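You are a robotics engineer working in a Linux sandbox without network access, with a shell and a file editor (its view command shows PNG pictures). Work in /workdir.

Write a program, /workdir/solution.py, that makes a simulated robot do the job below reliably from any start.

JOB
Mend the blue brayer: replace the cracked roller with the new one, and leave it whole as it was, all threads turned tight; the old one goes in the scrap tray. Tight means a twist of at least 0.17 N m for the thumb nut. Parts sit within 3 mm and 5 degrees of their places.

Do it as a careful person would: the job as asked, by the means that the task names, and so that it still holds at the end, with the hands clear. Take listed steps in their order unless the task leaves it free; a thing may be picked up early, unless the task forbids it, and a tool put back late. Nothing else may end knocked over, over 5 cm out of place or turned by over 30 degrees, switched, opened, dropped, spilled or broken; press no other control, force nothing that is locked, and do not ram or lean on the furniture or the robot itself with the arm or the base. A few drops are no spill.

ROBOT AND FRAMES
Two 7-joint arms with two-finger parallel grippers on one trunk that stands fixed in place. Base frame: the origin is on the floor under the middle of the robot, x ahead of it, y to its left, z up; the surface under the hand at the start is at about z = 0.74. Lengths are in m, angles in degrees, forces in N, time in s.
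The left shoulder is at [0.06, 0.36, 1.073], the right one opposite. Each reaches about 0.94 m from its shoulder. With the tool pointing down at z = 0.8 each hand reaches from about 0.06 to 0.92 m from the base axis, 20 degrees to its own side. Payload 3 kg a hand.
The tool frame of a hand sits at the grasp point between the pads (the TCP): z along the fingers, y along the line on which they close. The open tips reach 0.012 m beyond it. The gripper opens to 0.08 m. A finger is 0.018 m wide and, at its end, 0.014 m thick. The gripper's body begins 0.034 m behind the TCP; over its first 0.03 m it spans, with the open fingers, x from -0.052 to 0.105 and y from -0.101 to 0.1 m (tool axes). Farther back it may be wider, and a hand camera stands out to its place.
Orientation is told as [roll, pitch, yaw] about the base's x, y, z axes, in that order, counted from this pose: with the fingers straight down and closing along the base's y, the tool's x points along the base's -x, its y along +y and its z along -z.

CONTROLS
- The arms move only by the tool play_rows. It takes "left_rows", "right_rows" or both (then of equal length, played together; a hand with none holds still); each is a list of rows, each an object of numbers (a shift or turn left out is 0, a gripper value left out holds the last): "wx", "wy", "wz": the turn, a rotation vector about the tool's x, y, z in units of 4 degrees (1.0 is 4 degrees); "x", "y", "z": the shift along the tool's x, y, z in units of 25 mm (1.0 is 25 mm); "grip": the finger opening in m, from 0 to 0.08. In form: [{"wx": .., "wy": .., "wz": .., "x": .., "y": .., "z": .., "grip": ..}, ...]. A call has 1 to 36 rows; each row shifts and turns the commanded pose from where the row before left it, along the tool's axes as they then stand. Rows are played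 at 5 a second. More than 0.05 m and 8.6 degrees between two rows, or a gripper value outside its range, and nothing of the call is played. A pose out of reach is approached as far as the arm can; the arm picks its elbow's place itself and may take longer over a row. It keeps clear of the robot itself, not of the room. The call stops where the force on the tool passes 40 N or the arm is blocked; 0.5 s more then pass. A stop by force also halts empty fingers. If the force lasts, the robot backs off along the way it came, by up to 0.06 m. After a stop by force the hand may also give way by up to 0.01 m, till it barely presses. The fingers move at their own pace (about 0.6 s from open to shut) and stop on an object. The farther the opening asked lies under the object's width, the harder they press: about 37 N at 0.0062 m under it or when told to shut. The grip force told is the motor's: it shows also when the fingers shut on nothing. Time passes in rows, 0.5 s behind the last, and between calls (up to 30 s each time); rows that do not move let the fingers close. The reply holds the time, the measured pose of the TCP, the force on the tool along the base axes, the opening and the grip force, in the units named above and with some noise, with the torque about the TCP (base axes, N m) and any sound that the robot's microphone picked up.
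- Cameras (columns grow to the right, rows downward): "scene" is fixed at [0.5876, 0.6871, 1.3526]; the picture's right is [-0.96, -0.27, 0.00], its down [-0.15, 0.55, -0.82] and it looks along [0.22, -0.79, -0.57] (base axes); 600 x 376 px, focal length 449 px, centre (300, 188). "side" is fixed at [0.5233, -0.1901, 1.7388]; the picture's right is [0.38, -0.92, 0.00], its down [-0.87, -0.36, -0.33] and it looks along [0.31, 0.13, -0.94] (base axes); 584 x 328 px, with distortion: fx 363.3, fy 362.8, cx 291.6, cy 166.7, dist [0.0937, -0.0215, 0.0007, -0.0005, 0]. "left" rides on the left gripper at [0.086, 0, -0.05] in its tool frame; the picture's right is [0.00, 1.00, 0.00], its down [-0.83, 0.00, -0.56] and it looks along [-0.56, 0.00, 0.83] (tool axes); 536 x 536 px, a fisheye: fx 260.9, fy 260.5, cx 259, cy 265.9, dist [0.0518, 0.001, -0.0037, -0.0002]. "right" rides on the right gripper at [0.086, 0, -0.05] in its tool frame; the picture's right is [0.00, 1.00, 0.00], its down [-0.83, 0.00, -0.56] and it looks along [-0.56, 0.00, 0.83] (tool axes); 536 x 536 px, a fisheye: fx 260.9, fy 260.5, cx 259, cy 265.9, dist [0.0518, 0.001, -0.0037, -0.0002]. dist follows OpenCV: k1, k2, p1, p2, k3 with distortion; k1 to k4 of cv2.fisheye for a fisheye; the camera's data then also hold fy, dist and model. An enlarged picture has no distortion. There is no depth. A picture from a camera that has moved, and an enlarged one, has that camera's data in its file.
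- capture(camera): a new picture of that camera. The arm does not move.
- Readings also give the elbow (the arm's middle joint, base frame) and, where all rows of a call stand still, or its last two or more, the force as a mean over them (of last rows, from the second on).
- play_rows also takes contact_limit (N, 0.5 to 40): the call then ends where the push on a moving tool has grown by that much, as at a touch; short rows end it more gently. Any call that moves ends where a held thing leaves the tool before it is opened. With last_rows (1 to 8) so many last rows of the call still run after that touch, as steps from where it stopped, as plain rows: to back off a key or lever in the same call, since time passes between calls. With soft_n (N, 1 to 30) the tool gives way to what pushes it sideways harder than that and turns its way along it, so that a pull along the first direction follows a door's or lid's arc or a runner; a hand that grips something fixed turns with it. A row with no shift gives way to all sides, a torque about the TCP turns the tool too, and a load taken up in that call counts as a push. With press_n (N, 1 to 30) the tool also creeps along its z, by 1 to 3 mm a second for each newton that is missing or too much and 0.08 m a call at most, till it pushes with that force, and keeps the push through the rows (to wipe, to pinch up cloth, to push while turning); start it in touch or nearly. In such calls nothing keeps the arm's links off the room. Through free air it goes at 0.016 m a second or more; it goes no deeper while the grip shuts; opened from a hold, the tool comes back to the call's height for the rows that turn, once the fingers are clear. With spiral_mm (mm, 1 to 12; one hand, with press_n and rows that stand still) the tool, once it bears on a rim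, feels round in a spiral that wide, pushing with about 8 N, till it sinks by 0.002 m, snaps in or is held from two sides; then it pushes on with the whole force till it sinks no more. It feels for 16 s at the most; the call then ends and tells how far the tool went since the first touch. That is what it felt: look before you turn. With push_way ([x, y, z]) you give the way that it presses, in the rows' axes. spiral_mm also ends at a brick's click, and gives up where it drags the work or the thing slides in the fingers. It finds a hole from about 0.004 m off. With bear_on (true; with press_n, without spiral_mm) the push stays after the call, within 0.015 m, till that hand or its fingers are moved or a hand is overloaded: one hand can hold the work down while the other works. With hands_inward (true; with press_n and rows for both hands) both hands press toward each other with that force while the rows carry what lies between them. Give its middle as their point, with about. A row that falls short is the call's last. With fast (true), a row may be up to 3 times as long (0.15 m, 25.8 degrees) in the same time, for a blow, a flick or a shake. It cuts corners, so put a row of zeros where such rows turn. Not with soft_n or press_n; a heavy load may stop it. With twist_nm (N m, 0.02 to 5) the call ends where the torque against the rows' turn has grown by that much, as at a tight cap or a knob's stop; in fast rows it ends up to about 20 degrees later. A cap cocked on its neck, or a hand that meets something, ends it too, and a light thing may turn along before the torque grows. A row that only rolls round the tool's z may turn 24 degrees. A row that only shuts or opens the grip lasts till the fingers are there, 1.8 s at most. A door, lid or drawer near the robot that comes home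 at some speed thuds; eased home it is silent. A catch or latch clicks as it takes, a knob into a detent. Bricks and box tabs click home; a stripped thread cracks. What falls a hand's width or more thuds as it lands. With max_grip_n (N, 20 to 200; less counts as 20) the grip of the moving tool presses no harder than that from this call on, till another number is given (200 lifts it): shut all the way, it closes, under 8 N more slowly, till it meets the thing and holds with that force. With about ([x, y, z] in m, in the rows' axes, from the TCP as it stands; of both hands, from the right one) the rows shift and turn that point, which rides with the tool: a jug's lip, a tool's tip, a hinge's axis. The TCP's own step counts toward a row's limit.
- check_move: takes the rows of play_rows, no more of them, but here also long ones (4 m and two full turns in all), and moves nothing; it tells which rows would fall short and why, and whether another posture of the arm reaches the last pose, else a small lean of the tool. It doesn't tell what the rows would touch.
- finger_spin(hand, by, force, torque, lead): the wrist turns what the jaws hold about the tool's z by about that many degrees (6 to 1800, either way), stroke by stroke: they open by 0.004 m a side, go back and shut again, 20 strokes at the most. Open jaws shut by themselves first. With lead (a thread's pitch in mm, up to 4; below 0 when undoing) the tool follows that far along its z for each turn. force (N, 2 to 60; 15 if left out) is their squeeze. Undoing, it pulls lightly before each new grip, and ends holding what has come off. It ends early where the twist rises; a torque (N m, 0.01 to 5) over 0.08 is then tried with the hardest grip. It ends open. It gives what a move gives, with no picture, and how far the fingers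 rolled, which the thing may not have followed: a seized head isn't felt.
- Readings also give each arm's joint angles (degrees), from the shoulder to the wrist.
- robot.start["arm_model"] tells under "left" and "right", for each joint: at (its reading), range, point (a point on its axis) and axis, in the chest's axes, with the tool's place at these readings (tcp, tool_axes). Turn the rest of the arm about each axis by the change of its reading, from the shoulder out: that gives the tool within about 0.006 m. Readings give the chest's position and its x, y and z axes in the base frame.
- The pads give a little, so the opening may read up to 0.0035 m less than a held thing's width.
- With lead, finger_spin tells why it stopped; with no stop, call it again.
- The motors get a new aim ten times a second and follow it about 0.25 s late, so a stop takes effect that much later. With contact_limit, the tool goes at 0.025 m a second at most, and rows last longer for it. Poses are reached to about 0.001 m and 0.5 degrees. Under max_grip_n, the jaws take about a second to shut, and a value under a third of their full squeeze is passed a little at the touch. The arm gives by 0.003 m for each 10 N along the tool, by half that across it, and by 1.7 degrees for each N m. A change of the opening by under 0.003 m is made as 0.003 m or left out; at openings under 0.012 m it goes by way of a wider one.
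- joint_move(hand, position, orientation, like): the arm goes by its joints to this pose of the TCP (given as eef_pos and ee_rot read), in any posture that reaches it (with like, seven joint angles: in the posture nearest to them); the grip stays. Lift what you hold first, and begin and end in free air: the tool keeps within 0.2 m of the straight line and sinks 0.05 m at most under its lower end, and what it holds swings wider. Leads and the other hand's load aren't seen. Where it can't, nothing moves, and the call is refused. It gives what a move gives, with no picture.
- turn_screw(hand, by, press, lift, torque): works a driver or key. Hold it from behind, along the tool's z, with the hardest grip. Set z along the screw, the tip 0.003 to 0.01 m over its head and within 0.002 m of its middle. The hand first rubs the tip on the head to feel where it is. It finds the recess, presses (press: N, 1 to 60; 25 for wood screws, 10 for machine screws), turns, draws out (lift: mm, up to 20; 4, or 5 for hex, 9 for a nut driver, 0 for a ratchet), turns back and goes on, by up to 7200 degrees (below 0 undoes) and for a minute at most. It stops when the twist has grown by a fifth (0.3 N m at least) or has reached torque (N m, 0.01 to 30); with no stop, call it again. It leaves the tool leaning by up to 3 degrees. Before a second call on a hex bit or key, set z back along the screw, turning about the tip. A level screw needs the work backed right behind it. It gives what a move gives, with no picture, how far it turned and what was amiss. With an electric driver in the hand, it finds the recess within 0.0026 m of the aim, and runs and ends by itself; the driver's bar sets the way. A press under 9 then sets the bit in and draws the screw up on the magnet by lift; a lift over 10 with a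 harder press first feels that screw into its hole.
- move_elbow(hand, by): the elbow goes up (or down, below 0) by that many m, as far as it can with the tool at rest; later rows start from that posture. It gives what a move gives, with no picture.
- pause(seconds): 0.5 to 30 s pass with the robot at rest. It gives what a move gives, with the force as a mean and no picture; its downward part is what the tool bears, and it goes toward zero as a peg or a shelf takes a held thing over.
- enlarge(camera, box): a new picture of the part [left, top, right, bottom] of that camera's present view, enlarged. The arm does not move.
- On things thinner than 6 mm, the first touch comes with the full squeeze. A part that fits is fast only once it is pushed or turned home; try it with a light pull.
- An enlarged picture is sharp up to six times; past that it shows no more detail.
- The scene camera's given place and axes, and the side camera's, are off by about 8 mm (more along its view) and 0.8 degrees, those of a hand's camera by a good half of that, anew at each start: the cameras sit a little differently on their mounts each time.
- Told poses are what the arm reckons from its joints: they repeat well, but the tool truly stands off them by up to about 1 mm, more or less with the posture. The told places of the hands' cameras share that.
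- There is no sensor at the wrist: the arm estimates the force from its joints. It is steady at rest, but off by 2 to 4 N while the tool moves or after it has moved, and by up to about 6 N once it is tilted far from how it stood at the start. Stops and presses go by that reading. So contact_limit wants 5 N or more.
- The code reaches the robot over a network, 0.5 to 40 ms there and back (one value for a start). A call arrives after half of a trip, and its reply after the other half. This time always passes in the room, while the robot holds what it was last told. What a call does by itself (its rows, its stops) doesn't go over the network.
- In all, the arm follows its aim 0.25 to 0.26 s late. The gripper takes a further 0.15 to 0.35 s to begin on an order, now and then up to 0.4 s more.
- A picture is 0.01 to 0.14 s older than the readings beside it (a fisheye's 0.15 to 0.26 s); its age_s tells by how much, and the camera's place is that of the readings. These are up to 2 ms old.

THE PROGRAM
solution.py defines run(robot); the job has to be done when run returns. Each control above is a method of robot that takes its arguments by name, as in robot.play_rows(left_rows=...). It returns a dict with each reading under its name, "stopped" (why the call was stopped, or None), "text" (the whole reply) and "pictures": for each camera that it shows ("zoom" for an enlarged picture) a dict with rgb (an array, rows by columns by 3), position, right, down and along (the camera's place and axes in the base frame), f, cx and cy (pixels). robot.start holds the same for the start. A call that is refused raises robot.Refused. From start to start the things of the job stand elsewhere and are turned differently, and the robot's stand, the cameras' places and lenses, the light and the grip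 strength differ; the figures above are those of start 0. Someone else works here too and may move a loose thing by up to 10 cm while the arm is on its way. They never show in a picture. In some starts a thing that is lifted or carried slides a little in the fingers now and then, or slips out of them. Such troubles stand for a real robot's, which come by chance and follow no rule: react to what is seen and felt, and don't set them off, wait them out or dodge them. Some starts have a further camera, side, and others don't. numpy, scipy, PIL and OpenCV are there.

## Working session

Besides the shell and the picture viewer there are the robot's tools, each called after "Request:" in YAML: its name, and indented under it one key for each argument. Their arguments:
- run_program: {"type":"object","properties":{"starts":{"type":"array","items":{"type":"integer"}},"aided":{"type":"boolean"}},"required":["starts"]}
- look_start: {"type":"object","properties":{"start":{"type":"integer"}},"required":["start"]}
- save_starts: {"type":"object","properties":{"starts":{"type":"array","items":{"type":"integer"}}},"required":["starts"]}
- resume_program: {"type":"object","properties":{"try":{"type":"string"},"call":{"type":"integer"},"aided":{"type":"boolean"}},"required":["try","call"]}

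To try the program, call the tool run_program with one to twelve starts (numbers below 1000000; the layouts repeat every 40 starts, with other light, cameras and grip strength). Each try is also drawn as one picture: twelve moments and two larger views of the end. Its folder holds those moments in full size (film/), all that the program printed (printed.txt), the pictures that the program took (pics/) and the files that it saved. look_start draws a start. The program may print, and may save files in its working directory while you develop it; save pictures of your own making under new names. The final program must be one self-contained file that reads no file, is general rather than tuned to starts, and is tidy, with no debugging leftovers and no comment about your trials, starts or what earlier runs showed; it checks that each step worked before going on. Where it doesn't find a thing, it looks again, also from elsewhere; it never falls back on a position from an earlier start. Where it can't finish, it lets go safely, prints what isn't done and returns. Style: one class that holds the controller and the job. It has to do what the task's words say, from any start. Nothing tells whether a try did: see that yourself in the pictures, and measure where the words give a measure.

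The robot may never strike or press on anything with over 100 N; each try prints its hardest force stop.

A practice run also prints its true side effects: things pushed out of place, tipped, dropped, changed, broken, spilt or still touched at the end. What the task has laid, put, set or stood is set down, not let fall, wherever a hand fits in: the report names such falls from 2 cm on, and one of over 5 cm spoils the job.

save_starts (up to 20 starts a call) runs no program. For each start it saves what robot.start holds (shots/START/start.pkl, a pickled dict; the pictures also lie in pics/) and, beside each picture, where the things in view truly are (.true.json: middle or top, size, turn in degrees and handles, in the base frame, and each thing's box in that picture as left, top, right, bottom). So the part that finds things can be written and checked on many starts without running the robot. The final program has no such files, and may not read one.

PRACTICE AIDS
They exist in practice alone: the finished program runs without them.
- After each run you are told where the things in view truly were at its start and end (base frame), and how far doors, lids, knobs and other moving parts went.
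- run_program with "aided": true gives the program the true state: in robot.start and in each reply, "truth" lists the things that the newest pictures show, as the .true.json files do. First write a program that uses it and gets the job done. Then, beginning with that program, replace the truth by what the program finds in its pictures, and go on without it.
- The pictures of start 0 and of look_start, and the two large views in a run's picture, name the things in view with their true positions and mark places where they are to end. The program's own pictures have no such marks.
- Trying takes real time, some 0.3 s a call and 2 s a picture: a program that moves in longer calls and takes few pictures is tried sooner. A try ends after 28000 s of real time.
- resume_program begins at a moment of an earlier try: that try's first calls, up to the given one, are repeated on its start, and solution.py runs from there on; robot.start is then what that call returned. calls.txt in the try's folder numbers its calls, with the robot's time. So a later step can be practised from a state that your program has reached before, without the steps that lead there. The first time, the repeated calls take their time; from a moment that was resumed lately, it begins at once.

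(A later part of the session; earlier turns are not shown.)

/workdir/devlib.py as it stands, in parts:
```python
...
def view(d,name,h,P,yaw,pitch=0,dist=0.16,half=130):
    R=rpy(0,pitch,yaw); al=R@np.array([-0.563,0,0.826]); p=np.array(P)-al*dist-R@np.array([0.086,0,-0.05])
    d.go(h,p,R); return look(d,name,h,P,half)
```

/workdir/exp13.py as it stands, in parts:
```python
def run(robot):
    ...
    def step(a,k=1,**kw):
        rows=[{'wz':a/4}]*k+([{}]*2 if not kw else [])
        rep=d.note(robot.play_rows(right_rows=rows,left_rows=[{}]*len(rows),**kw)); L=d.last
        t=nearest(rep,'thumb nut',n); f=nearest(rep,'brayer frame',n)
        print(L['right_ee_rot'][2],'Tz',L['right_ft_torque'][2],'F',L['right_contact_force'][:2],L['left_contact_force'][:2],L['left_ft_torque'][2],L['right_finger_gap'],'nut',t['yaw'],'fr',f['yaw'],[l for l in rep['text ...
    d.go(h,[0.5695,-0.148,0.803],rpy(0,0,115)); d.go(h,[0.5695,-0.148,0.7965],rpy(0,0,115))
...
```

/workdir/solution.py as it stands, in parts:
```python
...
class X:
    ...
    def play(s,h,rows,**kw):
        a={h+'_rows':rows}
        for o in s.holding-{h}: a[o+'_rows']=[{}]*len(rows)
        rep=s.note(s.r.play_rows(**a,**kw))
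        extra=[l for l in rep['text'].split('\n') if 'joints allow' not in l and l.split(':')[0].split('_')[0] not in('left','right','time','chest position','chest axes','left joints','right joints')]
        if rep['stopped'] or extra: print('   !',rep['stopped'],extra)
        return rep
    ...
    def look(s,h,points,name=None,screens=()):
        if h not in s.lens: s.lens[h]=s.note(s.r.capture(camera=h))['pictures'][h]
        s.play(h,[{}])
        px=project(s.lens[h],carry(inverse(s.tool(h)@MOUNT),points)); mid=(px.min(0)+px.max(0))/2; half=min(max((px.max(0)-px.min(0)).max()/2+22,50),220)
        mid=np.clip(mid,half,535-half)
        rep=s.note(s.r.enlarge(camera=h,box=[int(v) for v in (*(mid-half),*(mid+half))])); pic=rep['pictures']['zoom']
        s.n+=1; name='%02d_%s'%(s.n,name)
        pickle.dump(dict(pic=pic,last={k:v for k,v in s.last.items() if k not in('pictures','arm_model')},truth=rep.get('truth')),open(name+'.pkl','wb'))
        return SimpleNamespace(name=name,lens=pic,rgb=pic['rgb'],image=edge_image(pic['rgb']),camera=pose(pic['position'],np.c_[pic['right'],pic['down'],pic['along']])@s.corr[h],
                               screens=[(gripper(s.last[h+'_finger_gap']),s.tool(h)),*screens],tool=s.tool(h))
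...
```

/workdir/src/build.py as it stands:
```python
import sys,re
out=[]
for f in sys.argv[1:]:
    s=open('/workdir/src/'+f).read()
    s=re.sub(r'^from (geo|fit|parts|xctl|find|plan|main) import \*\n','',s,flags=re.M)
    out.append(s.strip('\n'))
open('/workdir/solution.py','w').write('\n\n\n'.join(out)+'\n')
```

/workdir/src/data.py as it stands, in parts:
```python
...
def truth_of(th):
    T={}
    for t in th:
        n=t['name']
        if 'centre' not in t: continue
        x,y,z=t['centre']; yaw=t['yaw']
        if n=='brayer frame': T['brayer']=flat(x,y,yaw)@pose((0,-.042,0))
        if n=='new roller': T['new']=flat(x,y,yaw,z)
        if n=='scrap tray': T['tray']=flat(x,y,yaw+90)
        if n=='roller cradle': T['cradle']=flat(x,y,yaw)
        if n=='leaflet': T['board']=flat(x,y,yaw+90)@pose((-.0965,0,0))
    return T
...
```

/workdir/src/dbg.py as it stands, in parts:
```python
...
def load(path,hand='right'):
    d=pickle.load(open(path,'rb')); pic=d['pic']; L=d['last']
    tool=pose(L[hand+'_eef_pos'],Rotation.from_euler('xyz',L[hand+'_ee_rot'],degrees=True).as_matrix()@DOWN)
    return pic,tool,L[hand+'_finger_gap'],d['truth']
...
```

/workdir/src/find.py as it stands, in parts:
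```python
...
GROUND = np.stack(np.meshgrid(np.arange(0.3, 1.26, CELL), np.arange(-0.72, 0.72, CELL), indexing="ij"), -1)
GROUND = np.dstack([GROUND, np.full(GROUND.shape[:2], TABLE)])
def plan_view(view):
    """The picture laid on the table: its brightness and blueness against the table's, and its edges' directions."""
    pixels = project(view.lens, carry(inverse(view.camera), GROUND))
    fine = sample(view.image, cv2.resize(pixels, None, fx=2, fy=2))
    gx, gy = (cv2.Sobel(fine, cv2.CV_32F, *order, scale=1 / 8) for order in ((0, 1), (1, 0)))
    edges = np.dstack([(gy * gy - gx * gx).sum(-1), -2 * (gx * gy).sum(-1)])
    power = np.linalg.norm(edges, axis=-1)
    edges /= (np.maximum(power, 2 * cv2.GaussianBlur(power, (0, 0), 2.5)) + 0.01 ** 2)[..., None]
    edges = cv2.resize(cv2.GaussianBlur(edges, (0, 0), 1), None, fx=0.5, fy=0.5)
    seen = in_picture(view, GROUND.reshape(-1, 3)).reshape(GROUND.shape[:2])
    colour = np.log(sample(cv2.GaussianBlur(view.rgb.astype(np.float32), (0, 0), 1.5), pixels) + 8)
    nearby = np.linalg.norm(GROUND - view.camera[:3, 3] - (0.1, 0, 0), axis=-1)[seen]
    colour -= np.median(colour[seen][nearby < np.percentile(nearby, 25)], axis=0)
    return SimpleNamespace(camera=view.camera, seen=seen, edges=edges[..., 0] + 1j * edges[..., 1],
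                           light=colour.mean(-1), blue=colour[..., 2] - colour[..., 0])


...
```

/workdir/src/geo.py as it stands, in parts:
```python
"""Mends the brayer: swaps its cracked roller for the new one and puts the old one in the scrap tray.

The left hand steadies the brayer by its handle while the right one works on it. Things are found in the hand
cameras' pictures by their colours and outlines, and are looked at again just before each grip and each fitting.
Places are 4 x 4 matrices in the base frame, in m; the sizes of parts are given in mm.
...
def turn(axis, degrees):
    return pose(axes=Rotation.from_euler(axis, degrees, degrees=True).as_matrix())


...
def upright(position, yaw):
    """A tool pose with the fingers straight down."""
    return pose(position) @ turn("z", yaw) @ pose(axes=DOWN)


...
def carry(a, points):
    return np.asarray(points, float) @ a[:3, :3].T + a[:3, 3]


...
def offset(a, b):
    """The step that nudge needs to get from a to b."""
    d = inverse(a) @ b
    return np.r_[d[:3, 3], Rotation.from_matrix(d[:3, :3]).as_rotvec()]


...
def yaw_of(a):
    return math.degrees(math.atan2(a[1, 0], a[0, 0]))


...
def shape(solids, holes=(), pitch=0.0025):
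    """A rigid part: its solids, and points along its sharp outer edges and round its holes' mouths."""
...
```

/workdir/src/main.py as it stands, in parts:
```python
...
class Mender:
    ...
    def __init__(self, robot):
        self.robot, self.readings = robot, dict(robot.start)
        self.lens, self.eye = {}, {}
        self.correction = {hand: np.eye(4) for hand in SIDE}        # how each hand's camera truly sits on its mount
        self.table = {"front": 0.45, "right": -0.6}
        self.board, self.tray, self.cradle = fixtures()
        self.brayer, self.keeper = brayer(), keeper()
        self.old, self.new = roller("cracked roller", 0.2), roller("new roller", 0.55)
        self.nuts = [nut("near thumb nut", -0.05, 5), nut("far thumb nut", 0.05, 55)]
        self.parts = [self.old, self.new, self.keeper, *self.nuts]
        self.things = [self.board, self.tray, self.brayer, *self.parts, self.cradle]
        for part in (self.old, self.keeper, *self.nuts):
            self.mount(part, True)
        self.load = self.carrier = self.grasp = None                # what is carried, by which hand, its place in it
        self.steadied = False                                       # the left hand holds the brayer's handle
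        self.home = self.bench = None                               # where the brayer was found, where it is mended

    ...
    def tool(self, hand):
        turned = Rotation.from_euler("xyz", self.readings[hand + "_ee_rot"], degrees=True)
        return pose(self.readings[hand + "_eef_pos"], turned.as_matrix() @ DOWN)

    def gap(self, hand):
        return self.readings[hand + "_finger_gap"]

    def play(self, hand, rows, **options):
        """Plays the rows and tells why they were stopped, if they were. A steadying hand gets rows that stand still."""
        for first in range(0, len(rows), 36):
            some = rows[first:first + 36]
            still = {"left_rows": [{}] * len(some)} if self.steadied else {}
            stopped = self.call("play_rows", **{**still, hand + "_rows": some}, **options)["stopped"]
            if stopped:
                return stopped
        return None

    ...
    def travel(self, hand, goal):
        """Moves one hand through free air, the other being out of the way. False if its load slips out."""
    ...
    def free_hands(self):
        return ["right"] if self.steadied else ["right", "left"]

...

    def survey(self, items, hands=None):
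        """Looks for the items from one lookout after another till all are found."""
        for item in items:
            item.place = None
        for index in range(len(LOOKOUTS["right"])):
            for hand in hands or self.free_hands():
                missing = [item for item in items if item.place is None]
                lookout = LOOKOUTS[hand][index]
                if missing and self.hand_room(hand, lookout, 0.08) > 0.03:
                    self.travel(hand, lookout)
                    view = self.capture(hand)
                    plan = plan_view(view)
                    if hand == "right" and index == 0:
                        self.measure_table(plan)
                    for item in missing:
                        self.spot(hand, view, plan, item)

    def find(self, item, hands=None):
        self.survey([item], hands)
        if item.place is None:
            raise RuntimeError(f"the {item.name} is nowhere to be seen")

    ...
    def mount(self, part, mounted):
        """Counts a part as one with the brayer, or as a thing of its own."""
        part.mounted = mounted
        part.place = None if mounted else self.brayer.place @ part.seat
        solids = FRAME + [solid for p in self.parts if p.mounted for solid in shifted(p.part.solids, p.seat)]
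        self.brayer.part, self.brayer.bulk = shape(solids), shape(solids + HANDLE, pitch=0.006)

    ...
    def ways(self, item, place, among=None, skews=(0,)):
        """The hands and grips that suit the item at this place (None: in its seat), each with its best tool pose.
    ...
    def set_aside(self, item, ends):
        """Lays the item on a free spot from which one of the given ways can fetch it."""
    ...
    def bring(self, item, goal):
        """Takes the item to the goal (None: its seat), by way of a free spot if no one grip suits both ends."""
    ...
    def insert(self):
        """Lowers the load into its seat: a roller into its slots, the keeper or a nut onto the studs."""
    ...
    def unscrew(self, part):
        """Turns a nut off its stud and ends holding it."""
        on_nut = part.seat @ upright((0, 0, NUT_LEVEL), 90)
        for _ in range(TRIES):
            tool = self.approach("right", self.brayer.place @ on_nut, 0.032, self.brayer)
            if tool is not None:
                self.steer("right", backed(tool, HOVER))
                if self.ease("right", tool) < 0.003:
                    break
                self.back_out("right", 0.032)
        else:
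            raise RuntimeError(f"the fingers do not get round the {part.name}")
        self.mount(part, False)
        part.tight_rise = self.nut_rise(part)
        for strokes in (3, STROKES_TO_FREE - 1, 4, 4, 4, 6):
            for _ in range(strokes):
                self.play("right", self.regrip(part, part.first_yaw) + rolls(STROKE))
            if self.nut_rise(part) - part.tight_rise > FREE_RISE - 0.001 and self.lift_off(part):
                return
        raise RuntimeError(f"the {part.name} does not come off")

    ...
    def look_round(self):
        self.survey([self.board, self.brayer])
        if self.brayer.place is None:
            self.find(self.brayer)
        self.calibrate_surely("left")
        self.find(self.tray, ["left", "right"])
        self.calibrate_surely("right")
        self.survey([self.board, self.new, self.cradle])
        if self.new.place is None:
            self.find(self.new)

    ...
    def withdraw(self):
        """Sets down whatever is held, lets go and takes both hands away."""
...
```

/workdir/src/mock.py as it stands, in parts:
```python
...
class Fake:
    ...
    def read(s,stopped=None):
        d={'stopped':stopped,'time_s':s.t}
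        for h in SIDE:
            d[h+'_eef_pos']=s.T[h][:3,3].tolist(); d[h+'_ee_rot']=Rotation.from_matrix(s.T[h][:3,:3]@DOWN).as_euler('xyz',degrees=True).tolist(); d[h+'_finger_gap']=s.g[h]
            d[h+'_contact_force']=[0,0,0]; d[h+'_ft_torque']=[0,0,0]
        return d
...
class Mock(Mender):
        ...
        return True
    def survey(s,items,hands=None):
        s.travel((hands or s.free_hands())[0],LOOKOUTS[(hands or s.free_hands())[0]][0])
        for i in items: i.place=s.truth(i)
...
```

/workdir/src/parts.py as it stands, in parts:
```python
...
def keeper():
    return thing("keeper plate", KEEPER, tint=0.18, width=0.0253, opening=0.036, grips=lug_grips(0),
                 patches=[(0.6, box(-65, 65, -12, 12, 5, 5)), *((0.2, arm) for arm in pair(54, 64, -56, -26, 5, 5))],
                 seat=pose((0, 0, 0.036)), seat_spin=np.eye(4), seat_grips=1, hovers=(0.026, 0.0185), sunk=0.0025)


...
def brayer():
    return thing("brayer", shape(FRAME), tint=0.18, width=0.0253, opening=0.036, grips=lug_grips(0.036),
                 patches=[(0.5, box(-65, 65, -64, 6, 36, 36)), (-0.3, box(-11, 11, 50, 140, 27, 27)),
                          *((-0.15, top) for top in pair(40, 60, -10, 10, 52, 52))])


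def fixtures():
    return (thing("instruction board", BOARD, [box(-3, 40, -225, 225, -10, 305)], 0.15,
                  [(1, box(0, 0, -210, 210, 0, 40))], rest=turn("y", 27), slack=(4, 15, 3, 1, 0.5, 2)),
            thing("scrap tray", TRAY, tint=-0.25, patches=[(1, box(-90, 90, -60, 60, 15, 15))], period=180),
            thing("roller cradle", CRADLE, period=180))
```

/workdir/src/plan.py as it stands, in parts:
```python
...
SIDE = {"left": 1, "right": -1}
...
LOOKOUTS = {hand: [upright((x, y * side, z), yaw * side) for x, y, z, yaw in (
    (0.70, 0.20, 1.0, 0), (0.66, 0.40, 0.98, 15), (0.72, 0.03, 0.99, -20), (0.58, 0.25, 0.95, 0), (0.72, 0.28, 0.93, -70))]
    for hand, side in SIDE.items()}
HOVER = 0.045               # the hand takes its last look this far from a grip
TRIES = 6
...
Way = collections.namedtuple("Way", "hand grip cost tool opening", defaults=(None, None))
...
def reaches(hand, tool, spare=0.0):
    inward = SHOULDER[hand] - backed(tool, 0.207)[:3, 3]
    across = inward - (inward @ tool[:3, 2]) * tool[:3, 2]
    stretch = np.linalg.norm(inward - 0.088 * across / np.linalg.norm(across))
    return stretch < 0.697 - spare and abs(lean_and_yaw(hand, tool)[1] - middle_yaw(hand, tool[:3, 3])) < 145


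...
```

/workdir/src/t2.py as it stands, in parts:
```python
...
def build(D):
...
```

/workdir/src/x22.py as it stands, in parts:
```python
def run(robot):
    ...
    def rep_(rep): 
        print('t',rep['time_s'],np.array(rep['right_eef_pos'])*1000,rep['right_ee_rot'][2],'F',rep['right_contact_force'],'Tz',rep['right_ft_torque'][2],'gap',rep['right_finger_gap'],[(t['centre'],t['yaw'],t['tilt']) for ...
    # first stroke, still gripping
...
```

View /workdir/view/b.png

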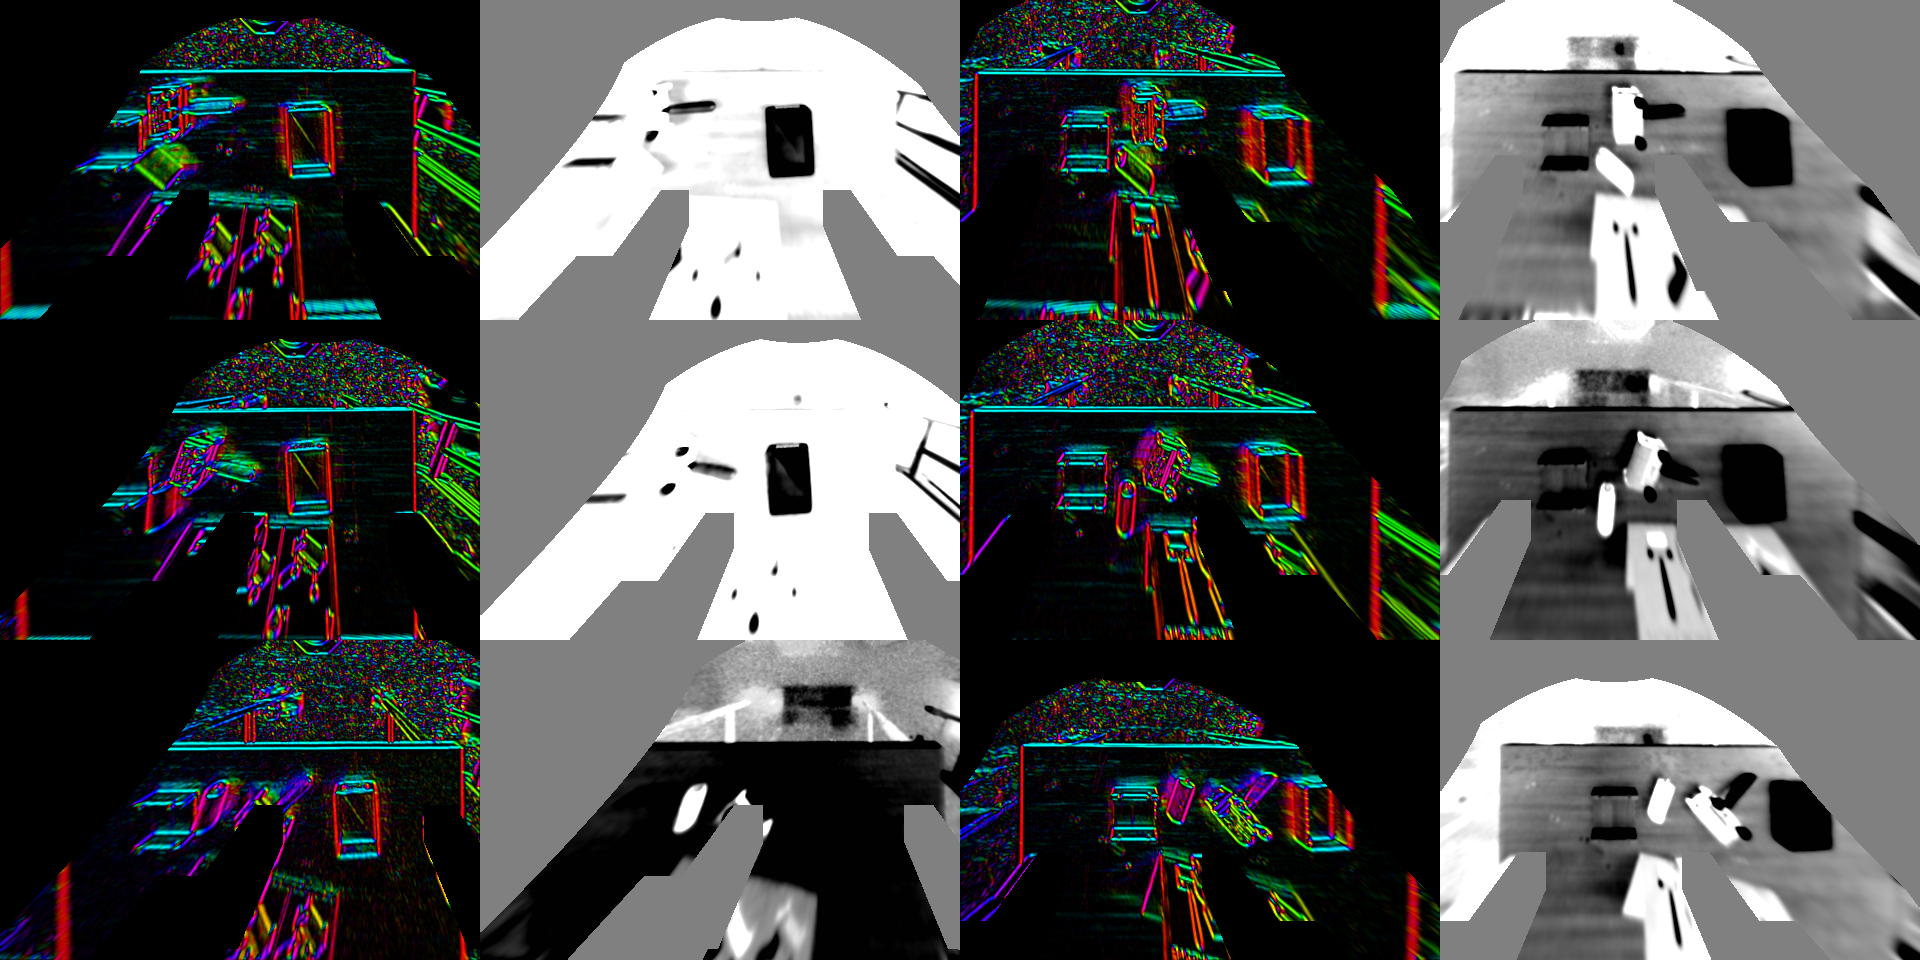

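```bash
cd /workdir/src; df -h /workdir | tail -1; du -sh ../runs; python3 - <<'E'
s=open('find.py').read()
s=s.replace('''    nearby = np.linalg.norm(GROUND - view.camera[:3, 3] - (0.1, 0, 0), axis=-1)[seen]
    colour -= np.median(colour[seen][nearby < np.percentile(nearby, 25)], axis=0)
''','''    span = np.linalg.norm(GROUND - view.camera[:3, 3] - 0.2 * view.camera[:3, 2], axis=-1)[seen]
    nearby = colour[seen][span < np.percentile(span, 25)]
    colour -= np.median(nearby[nearby.sum(1) > np.percentile(nearby.sum(1), 40)], axis=0)
''')
open('find.py','w').write(s)
s=open('plan.py').read()
s=s.replace('HOVER = 0.045 ','OUTLOOKS = {hand: [upright((0.6, y * side, 1.03), -15 * side) @ turn("y", -30) for y in (0.14, 0.3)]\n            for hand, side in SIDE.items()}          # the hand leans back, so that its camera shows the whole board\nHOVER = 0.045 ')
open('plan.py','w').write(s)
s=open('main.py').read()
s=s.replace('''    def survey(self, items, hands=None):''','''    def survey(self, items, hands=None, lookouts=LOOKOUTS):''')
s=s.replace('''range(len(LOOKOUTS["right"]))''','''range(len(lookouts["right"]))''').replace("lookout = LOOKOUTS[hand][index]","lookout = lookouts[hand][index]")
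s=s.replace('''if hand == "right" and index == 0:''','''if lookout is LOOKOUTS["right"][0]:''')
s=s.replace('''        self.survey([self.board, self.brayer])
        if self.brayer.place is None:
            self.find(self.brayer)
''','''        self.survey([self.board], lookouts=OUTLOOKS)
        self.find(self.brayer)
''').replace("self.survey([self.board, self.new, self.cradle])","self.survey([self.new, self.cradle])")
open('main.py','w').write(s)
s=open('mock.py').read()
s=s.replace('''    def survey(s,items,hands=None):
        s.travel((hands or s.free_hands())[0],LOOKOUTS[(hands or s.free_hands())[0]][0])''','''    def survey(s,items,hands=None,lookouts=LOOKOUTS):
        s.travel((hands or s.free_hands())[0],lookouts[(hands or s.free_hands())[0]][0])''')
open('mock.py','w').write(s)
E
python3 -c "
from plan import *
t=OUTLOOKS['right'][0]; print(t, reaches('right',t))"
cat > debug.py <<'E'
from main import *
import pickle,base64,time,traceback,sys
np.set_printoptions(suppress=True,precision=1,linewidth=220)
UPTO=None; RESUME=None; SAVE=True
def show(p): return '-' if p is None else '%s%s'%(np.round(p[:3,3]*1000,1),np.round(Rotation.from_matrix(p[:3,:3]).as_euler('xyz',degrees=True),1))
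_fit=fit; FITS=[]
def fit(views,part,place,slack,pivot=None):
    out=_fit(views,part,place,slack,pivot); FITS.append((place,slack,pivot,*out)); return out
class Logged(Mender):
    n=0; depth=0; k=0
    def say(s,*a): print('%4d %6.1f'%(s.n,s.readings['time_s'])+' '*s.depth,*a,flush=True)
    def call(s,control,**a):
        rep=super().call(control,**a); s.n+=1
        extra=[l for l in rep['text'].split('\n') if l.strip() and 'joints allow' not in l and l.split(':')[0].split('_')[0] not in('left','right','time','chest position','chest axes','left joints','right joints')]
        if control=='play_rows' and (rep['stopped'] or extra):
            s.say('!',{k:v for k,v in a.items() if 'rows' not in k},rep['stopped'],[e[:200] for e in extra],'F',rep['right_contact_force'],rep['left_contact_force'],'T',rep['right_ft_torque'])
        return rep
    def truth(s,item):
        name={'brayer':'brayer frame','instruction board':'leaflet'}.get(item.name,item.name.replace('near ','').replace('far ',''))
        T=[t for t in s.readings.get('truth',[]) if t['name']==name and 'centre' in t]
        if not T or item.place is None: return ''
        c={'brayer frame':(0,.042,.026),'keeper plate':(0,-.022,.010),'thumb nut':(0,0,.008),'scrap tray':(0,0,.015),'roller cradle':(0,0,.018)}.get(name,(0,0,0))
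        p=carry(item.place,c) if name!='leaflet' else carry(item.place@turn('y',-27),(.0965,0,.13))
        t=min(T,key=lambda t:np.linalg.norm(p-t['centre']))
        return 'err%s yaw %.1f/%s tilt %s'%(np.round((p-t['centre'])*1000,1),yaw_of(item.place),t['yaw'],t['tilt'])
    def keep(s,views,item,tag,extra=None):
        if not SAVE or not views: return
        s.k+=1; name='v%03d_%d_%s_%s'%(s.k,s.n,item.name.replace(' ',''),tag)
        pickle.dump(dict(views=[dict(lens={k:v for k,v in v.lens.items() if k!='rgb'},jpg=cv2.imencode('.jpg',v.rgb,[1,96])[1],camera=v.camera,screens=v.screens,fingers=v.fingers) for v in views],
            part=item.part,name=item.name,fits=list(FITS),place=item.place,truth=s.readings.get('truth'),extra=extra),open(name+'.pkl','wb'))
    def match(s,views,item,slack,pivot=None):
        before=item.place; FITS.clear(); ok=super().match(views,item,slack,pivot)
        st=offset(before,item.place)
        s.say('match',item.name,len(views),ok,'share',[round(f[-1],2) for f in FITS],'step',np.r_[st[:3]*1000,np.degrees(st[3:])],s.truth(item)); s.keep(views,item,'match'); return ok
    def spot(s,hand,view,plan,item):
        FITS.clear(); t=time.process_time(); ok=super().spot(hand,view,plan,item)
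        s.say('spot',hand,item.name,ok,show(item.place),s.truth(item),'cpu %.1f'%(time.process_time()-t),[round(f[-1],2) for f in FITS]); s.keep([view],item,'spot',s.table); return ok
    def calibrate(s,hand):
        FITS.clear(); ok=super().calibrate(hand); s.say('calib',hand,ok,show(s.correction[hand]),[round(f[-1],2) for f in FITS],s.truth(s.brayer),s.table); return ok
    def steer(s,hand,goal):
        n=s.n; super().steer(hand,goal); st=offset(goal,s.tool(hand))
        if np.linalg.norm(st[:3])>.0006: s.say('steer miss',s.n-n,np.r_[st[:3]*1000,np.degrees(st[3:])])
    def state(s):
        return dict(n=s.n,places=[i.place for i in s.things],mounted=[i.mounted for i in s.things],extra=[{k:v for k,v in vars(i).items() if k in('tight_rise',)} for i in s.things],
            lens={h:{**l,'rgb':np.zeros((l['rgb'].shape[0],1,0))} for h,l in s.lens.items()},readings={k:v for k,v in s.readings.items() if k not in('pictures','arm_model','truth')},
            **{k:getattr(s,k) for k in('eye','correction','table','steadied','home','bench')})
    def restore(s,d):
        for i,m,e in zip(s.things,d['mounted'],d['extra']): i.mounted=m; vars(i).update(e)
        s.brayer.place=d['places'][s.things.index(s.brayer) if 0 else 2]; s.mount(s.old,s.old.mounted)
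        for i,p in zip(s.things,d['places']): i.place=p
        for k in('n','lens','eye','correction','table','steadied','home','bench'): setattr(s,k,d[k])
        s.readings={**d['readings'],**s.readings}
    def run(s):
        steps=[s.look_round,s.steady_brayer]
        for p in s.nuts: steps.append(lambda p=p:(s.unscrew(p),s.set_aside(p,s.ways(p,None))))
        for p in (s.keeper,s.old): steps.append(lambda p=p:s.set_aside(p,s.ways(p,None)))
        for p in (s.new,s.keeper,*s.nuts): steps.append(lambda p=p:s.bring(p,None))
        steps+=[s.release_brayer,s.scrap_old_roller,s.put_brayer_back]
        first=0
        if RESUME: first,d=pickle.loads(base64.b64decode(RESUME)); s.restore(d)
        try:
            for i in range(first,UPTO or len(steps)):
                pickle.dump((i,s.state()),open('state%02d.pkl'%i,'wb')); s.say('=========== STEP',i,'cpu %.0f'%time.process_time()); steps[i]()
            s.say('ALL DONE')
        except Exception: s.say('FAILED'); traceback.print_exc(file=sys.stdout)
        s.depth=0
        if not UPTO: s.withdraw()
def brief(a):
    if isinstance(a,np.ndarray) and a.shape==(4,4): return show(a)
    if isinstance(a,Way): return 'Way(%s,%s)'%(a.hand,show(a.tool) if a.tool is not None else '')
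    if isinstance(a,(list,tuple)): return '[%s]'%','.join(map(brief,a[:2]))
    if isinstance(a,(float,np.floating)): return '%.4f'%a
    return getattr(a,'name',None) or ('' if isinstance(a,(dict,SimpleNamespace)) else str(a))
def traced(name,enter):
    def f(s,*a,**k):
        if enter: s.say(name,*map(brief,a))
        s.depth+=1
        try: out=getattr(Mender,name)(s,*a,**k)
        finally: s.depth-=1
        if not enter: s.say(name,*map(brief,a[:2]),'->',brief(out),'gaps',s.gap('left'),s.gap('right'),'F',s.readings['right_contact_force'])
        elif out is not None: s.say(name,'->',brief(out))
        return out
    setattr(Logged,name,f)
for name in 'take lay set_aside bring insert unscrew screw_down find retrieve'.split(): traced(name,True)
for name in 'choose_bench ease close_on seated nut_rise lift_off turn_down'.split(): traced(name,False)
def run(robot): Logged(robot).run()
E
cat > mk.sh <<'E'
#!/bin/bash
# mk.sh [UPTO] [state.pkl]  -> debug build ; mk.sh final -> final build
cd /workdir/src
if [ "$1" = final ]; then python3 build.py geo.py fit.py find.py parts.py plan.py main.py; exit; fi
python3 build.py geo.py fit.py find.py parts.py plan.py main.py debug.py
echo "UPTO=${1:-None}" >> ../solution.py
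if [ -n "$2" ]; then echo "RESUME='$(base64 -w0 $2)'" >> ../solution.py; python3 -c "
import pickle;print('resume at call',pickle.load(open('$2','rb'))[1]['n'])"; fi
python3 -c "import sys;sys.path.insert(0,'/workdir');import solution"
E
chmod +x mk.sh; ./mk.sh 1; export OMP_NUM_THREADS=1 OPENBLAS_NUM_THREADS=1; timeout 500 python3 mock.py 6 0 18 1
```

```text
/dev/vda        252G  2.0G   80G   3% /
402M	../runs
[[-0.8365163  -0.25881905  0.48296291  0.6       ]
 [-0.22414387  0.96592583  0.12940952 -0.14      ]
 [-0.5         0.         -0.8660254   1.03      ]
 [ 0.          0.          0.          1.        ]] True
== 6 B(0.62,-0.15,1) N(0.78,-0.20,-131) front 0.52 The brayer is mended and the cracked roller lies in the scrap tray.
    l:braye(0.62,-0.15,-8) r:near (0.57,-0.25,51) r:far t(0.73,-0.15,51) r:keepe(0.63,-0.45,-8) r:crack(0.84,-0.36,81) r:new r(0.61,-0.19,-8) r:keepe(0.62,-0.15,-8) r:crack(0.69,0.05,0) l:crack(0.71,0.20,3) l:braye(0.62,-0.15,1) | t 765 calls 321 cpu [0.1, 0.8, 1.7, 0.5, 0.0, 1.2, 0.0, 0.0] {}
== 0 B(0.78,-0.12,-17) N(0.94,-0.28,-37) front 0.62 Stopped: the new roller would not be set aside. Not done: hold the brayer; take the cracked roller out; fit the new roller and tighten the nuts; let go of the brayer; put the cracked roller in the scrap tray; put the brayer back.
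     | t 109 calls 58 cpu [0.1, 0.0] {}
== 18 B(0.70,-0.19,6) N(0.88,-0.07,52) front 0.62 The brayer is mended and the cracked roller lies in the scrap tray.
    r:new r(0.76,-0.37,-174) r:near (0.67,-0.30,-84) r:far t(0.76,-0.30,95) r:keepe(0.73,-0.45,6) r:crack(0.86,-0.19,-38) r:new r(0.71,-0.23,6) r:keepe(0.70,-0.19,6) r:crack(0.73,0.05,0) l:crack(0.81,0.20,2) | t 765 calls 309 cpu [0.1, 0.6, 1.3, 0.5, 0.0, 0.8, 0.0, 0.0] {}
== 1 B(0.66,0.10,-29) N(0.69,-0.12,13) front 0.52 The brayer is mended and the cracked roller lies in the scrap tray.
    r:braye(0.63,0.10,-8) r:near (0.57,0.00,51) r:far t(0.67,-0.01,81) r:keepe(0.63,-0.28,-8) r:crack(0.75,0.03,81) r:new r(0.62,0.06,-8) r:keepe(0.63,0.10,-8) l:crack(0.71,0.35,3) r:braye(0.66,0.10,-30) | t 749 calls 309 cpu [0.1, 0.7, 1.3, 0.6, 0.0, 0.5, 0.0, 0.0] {}
```

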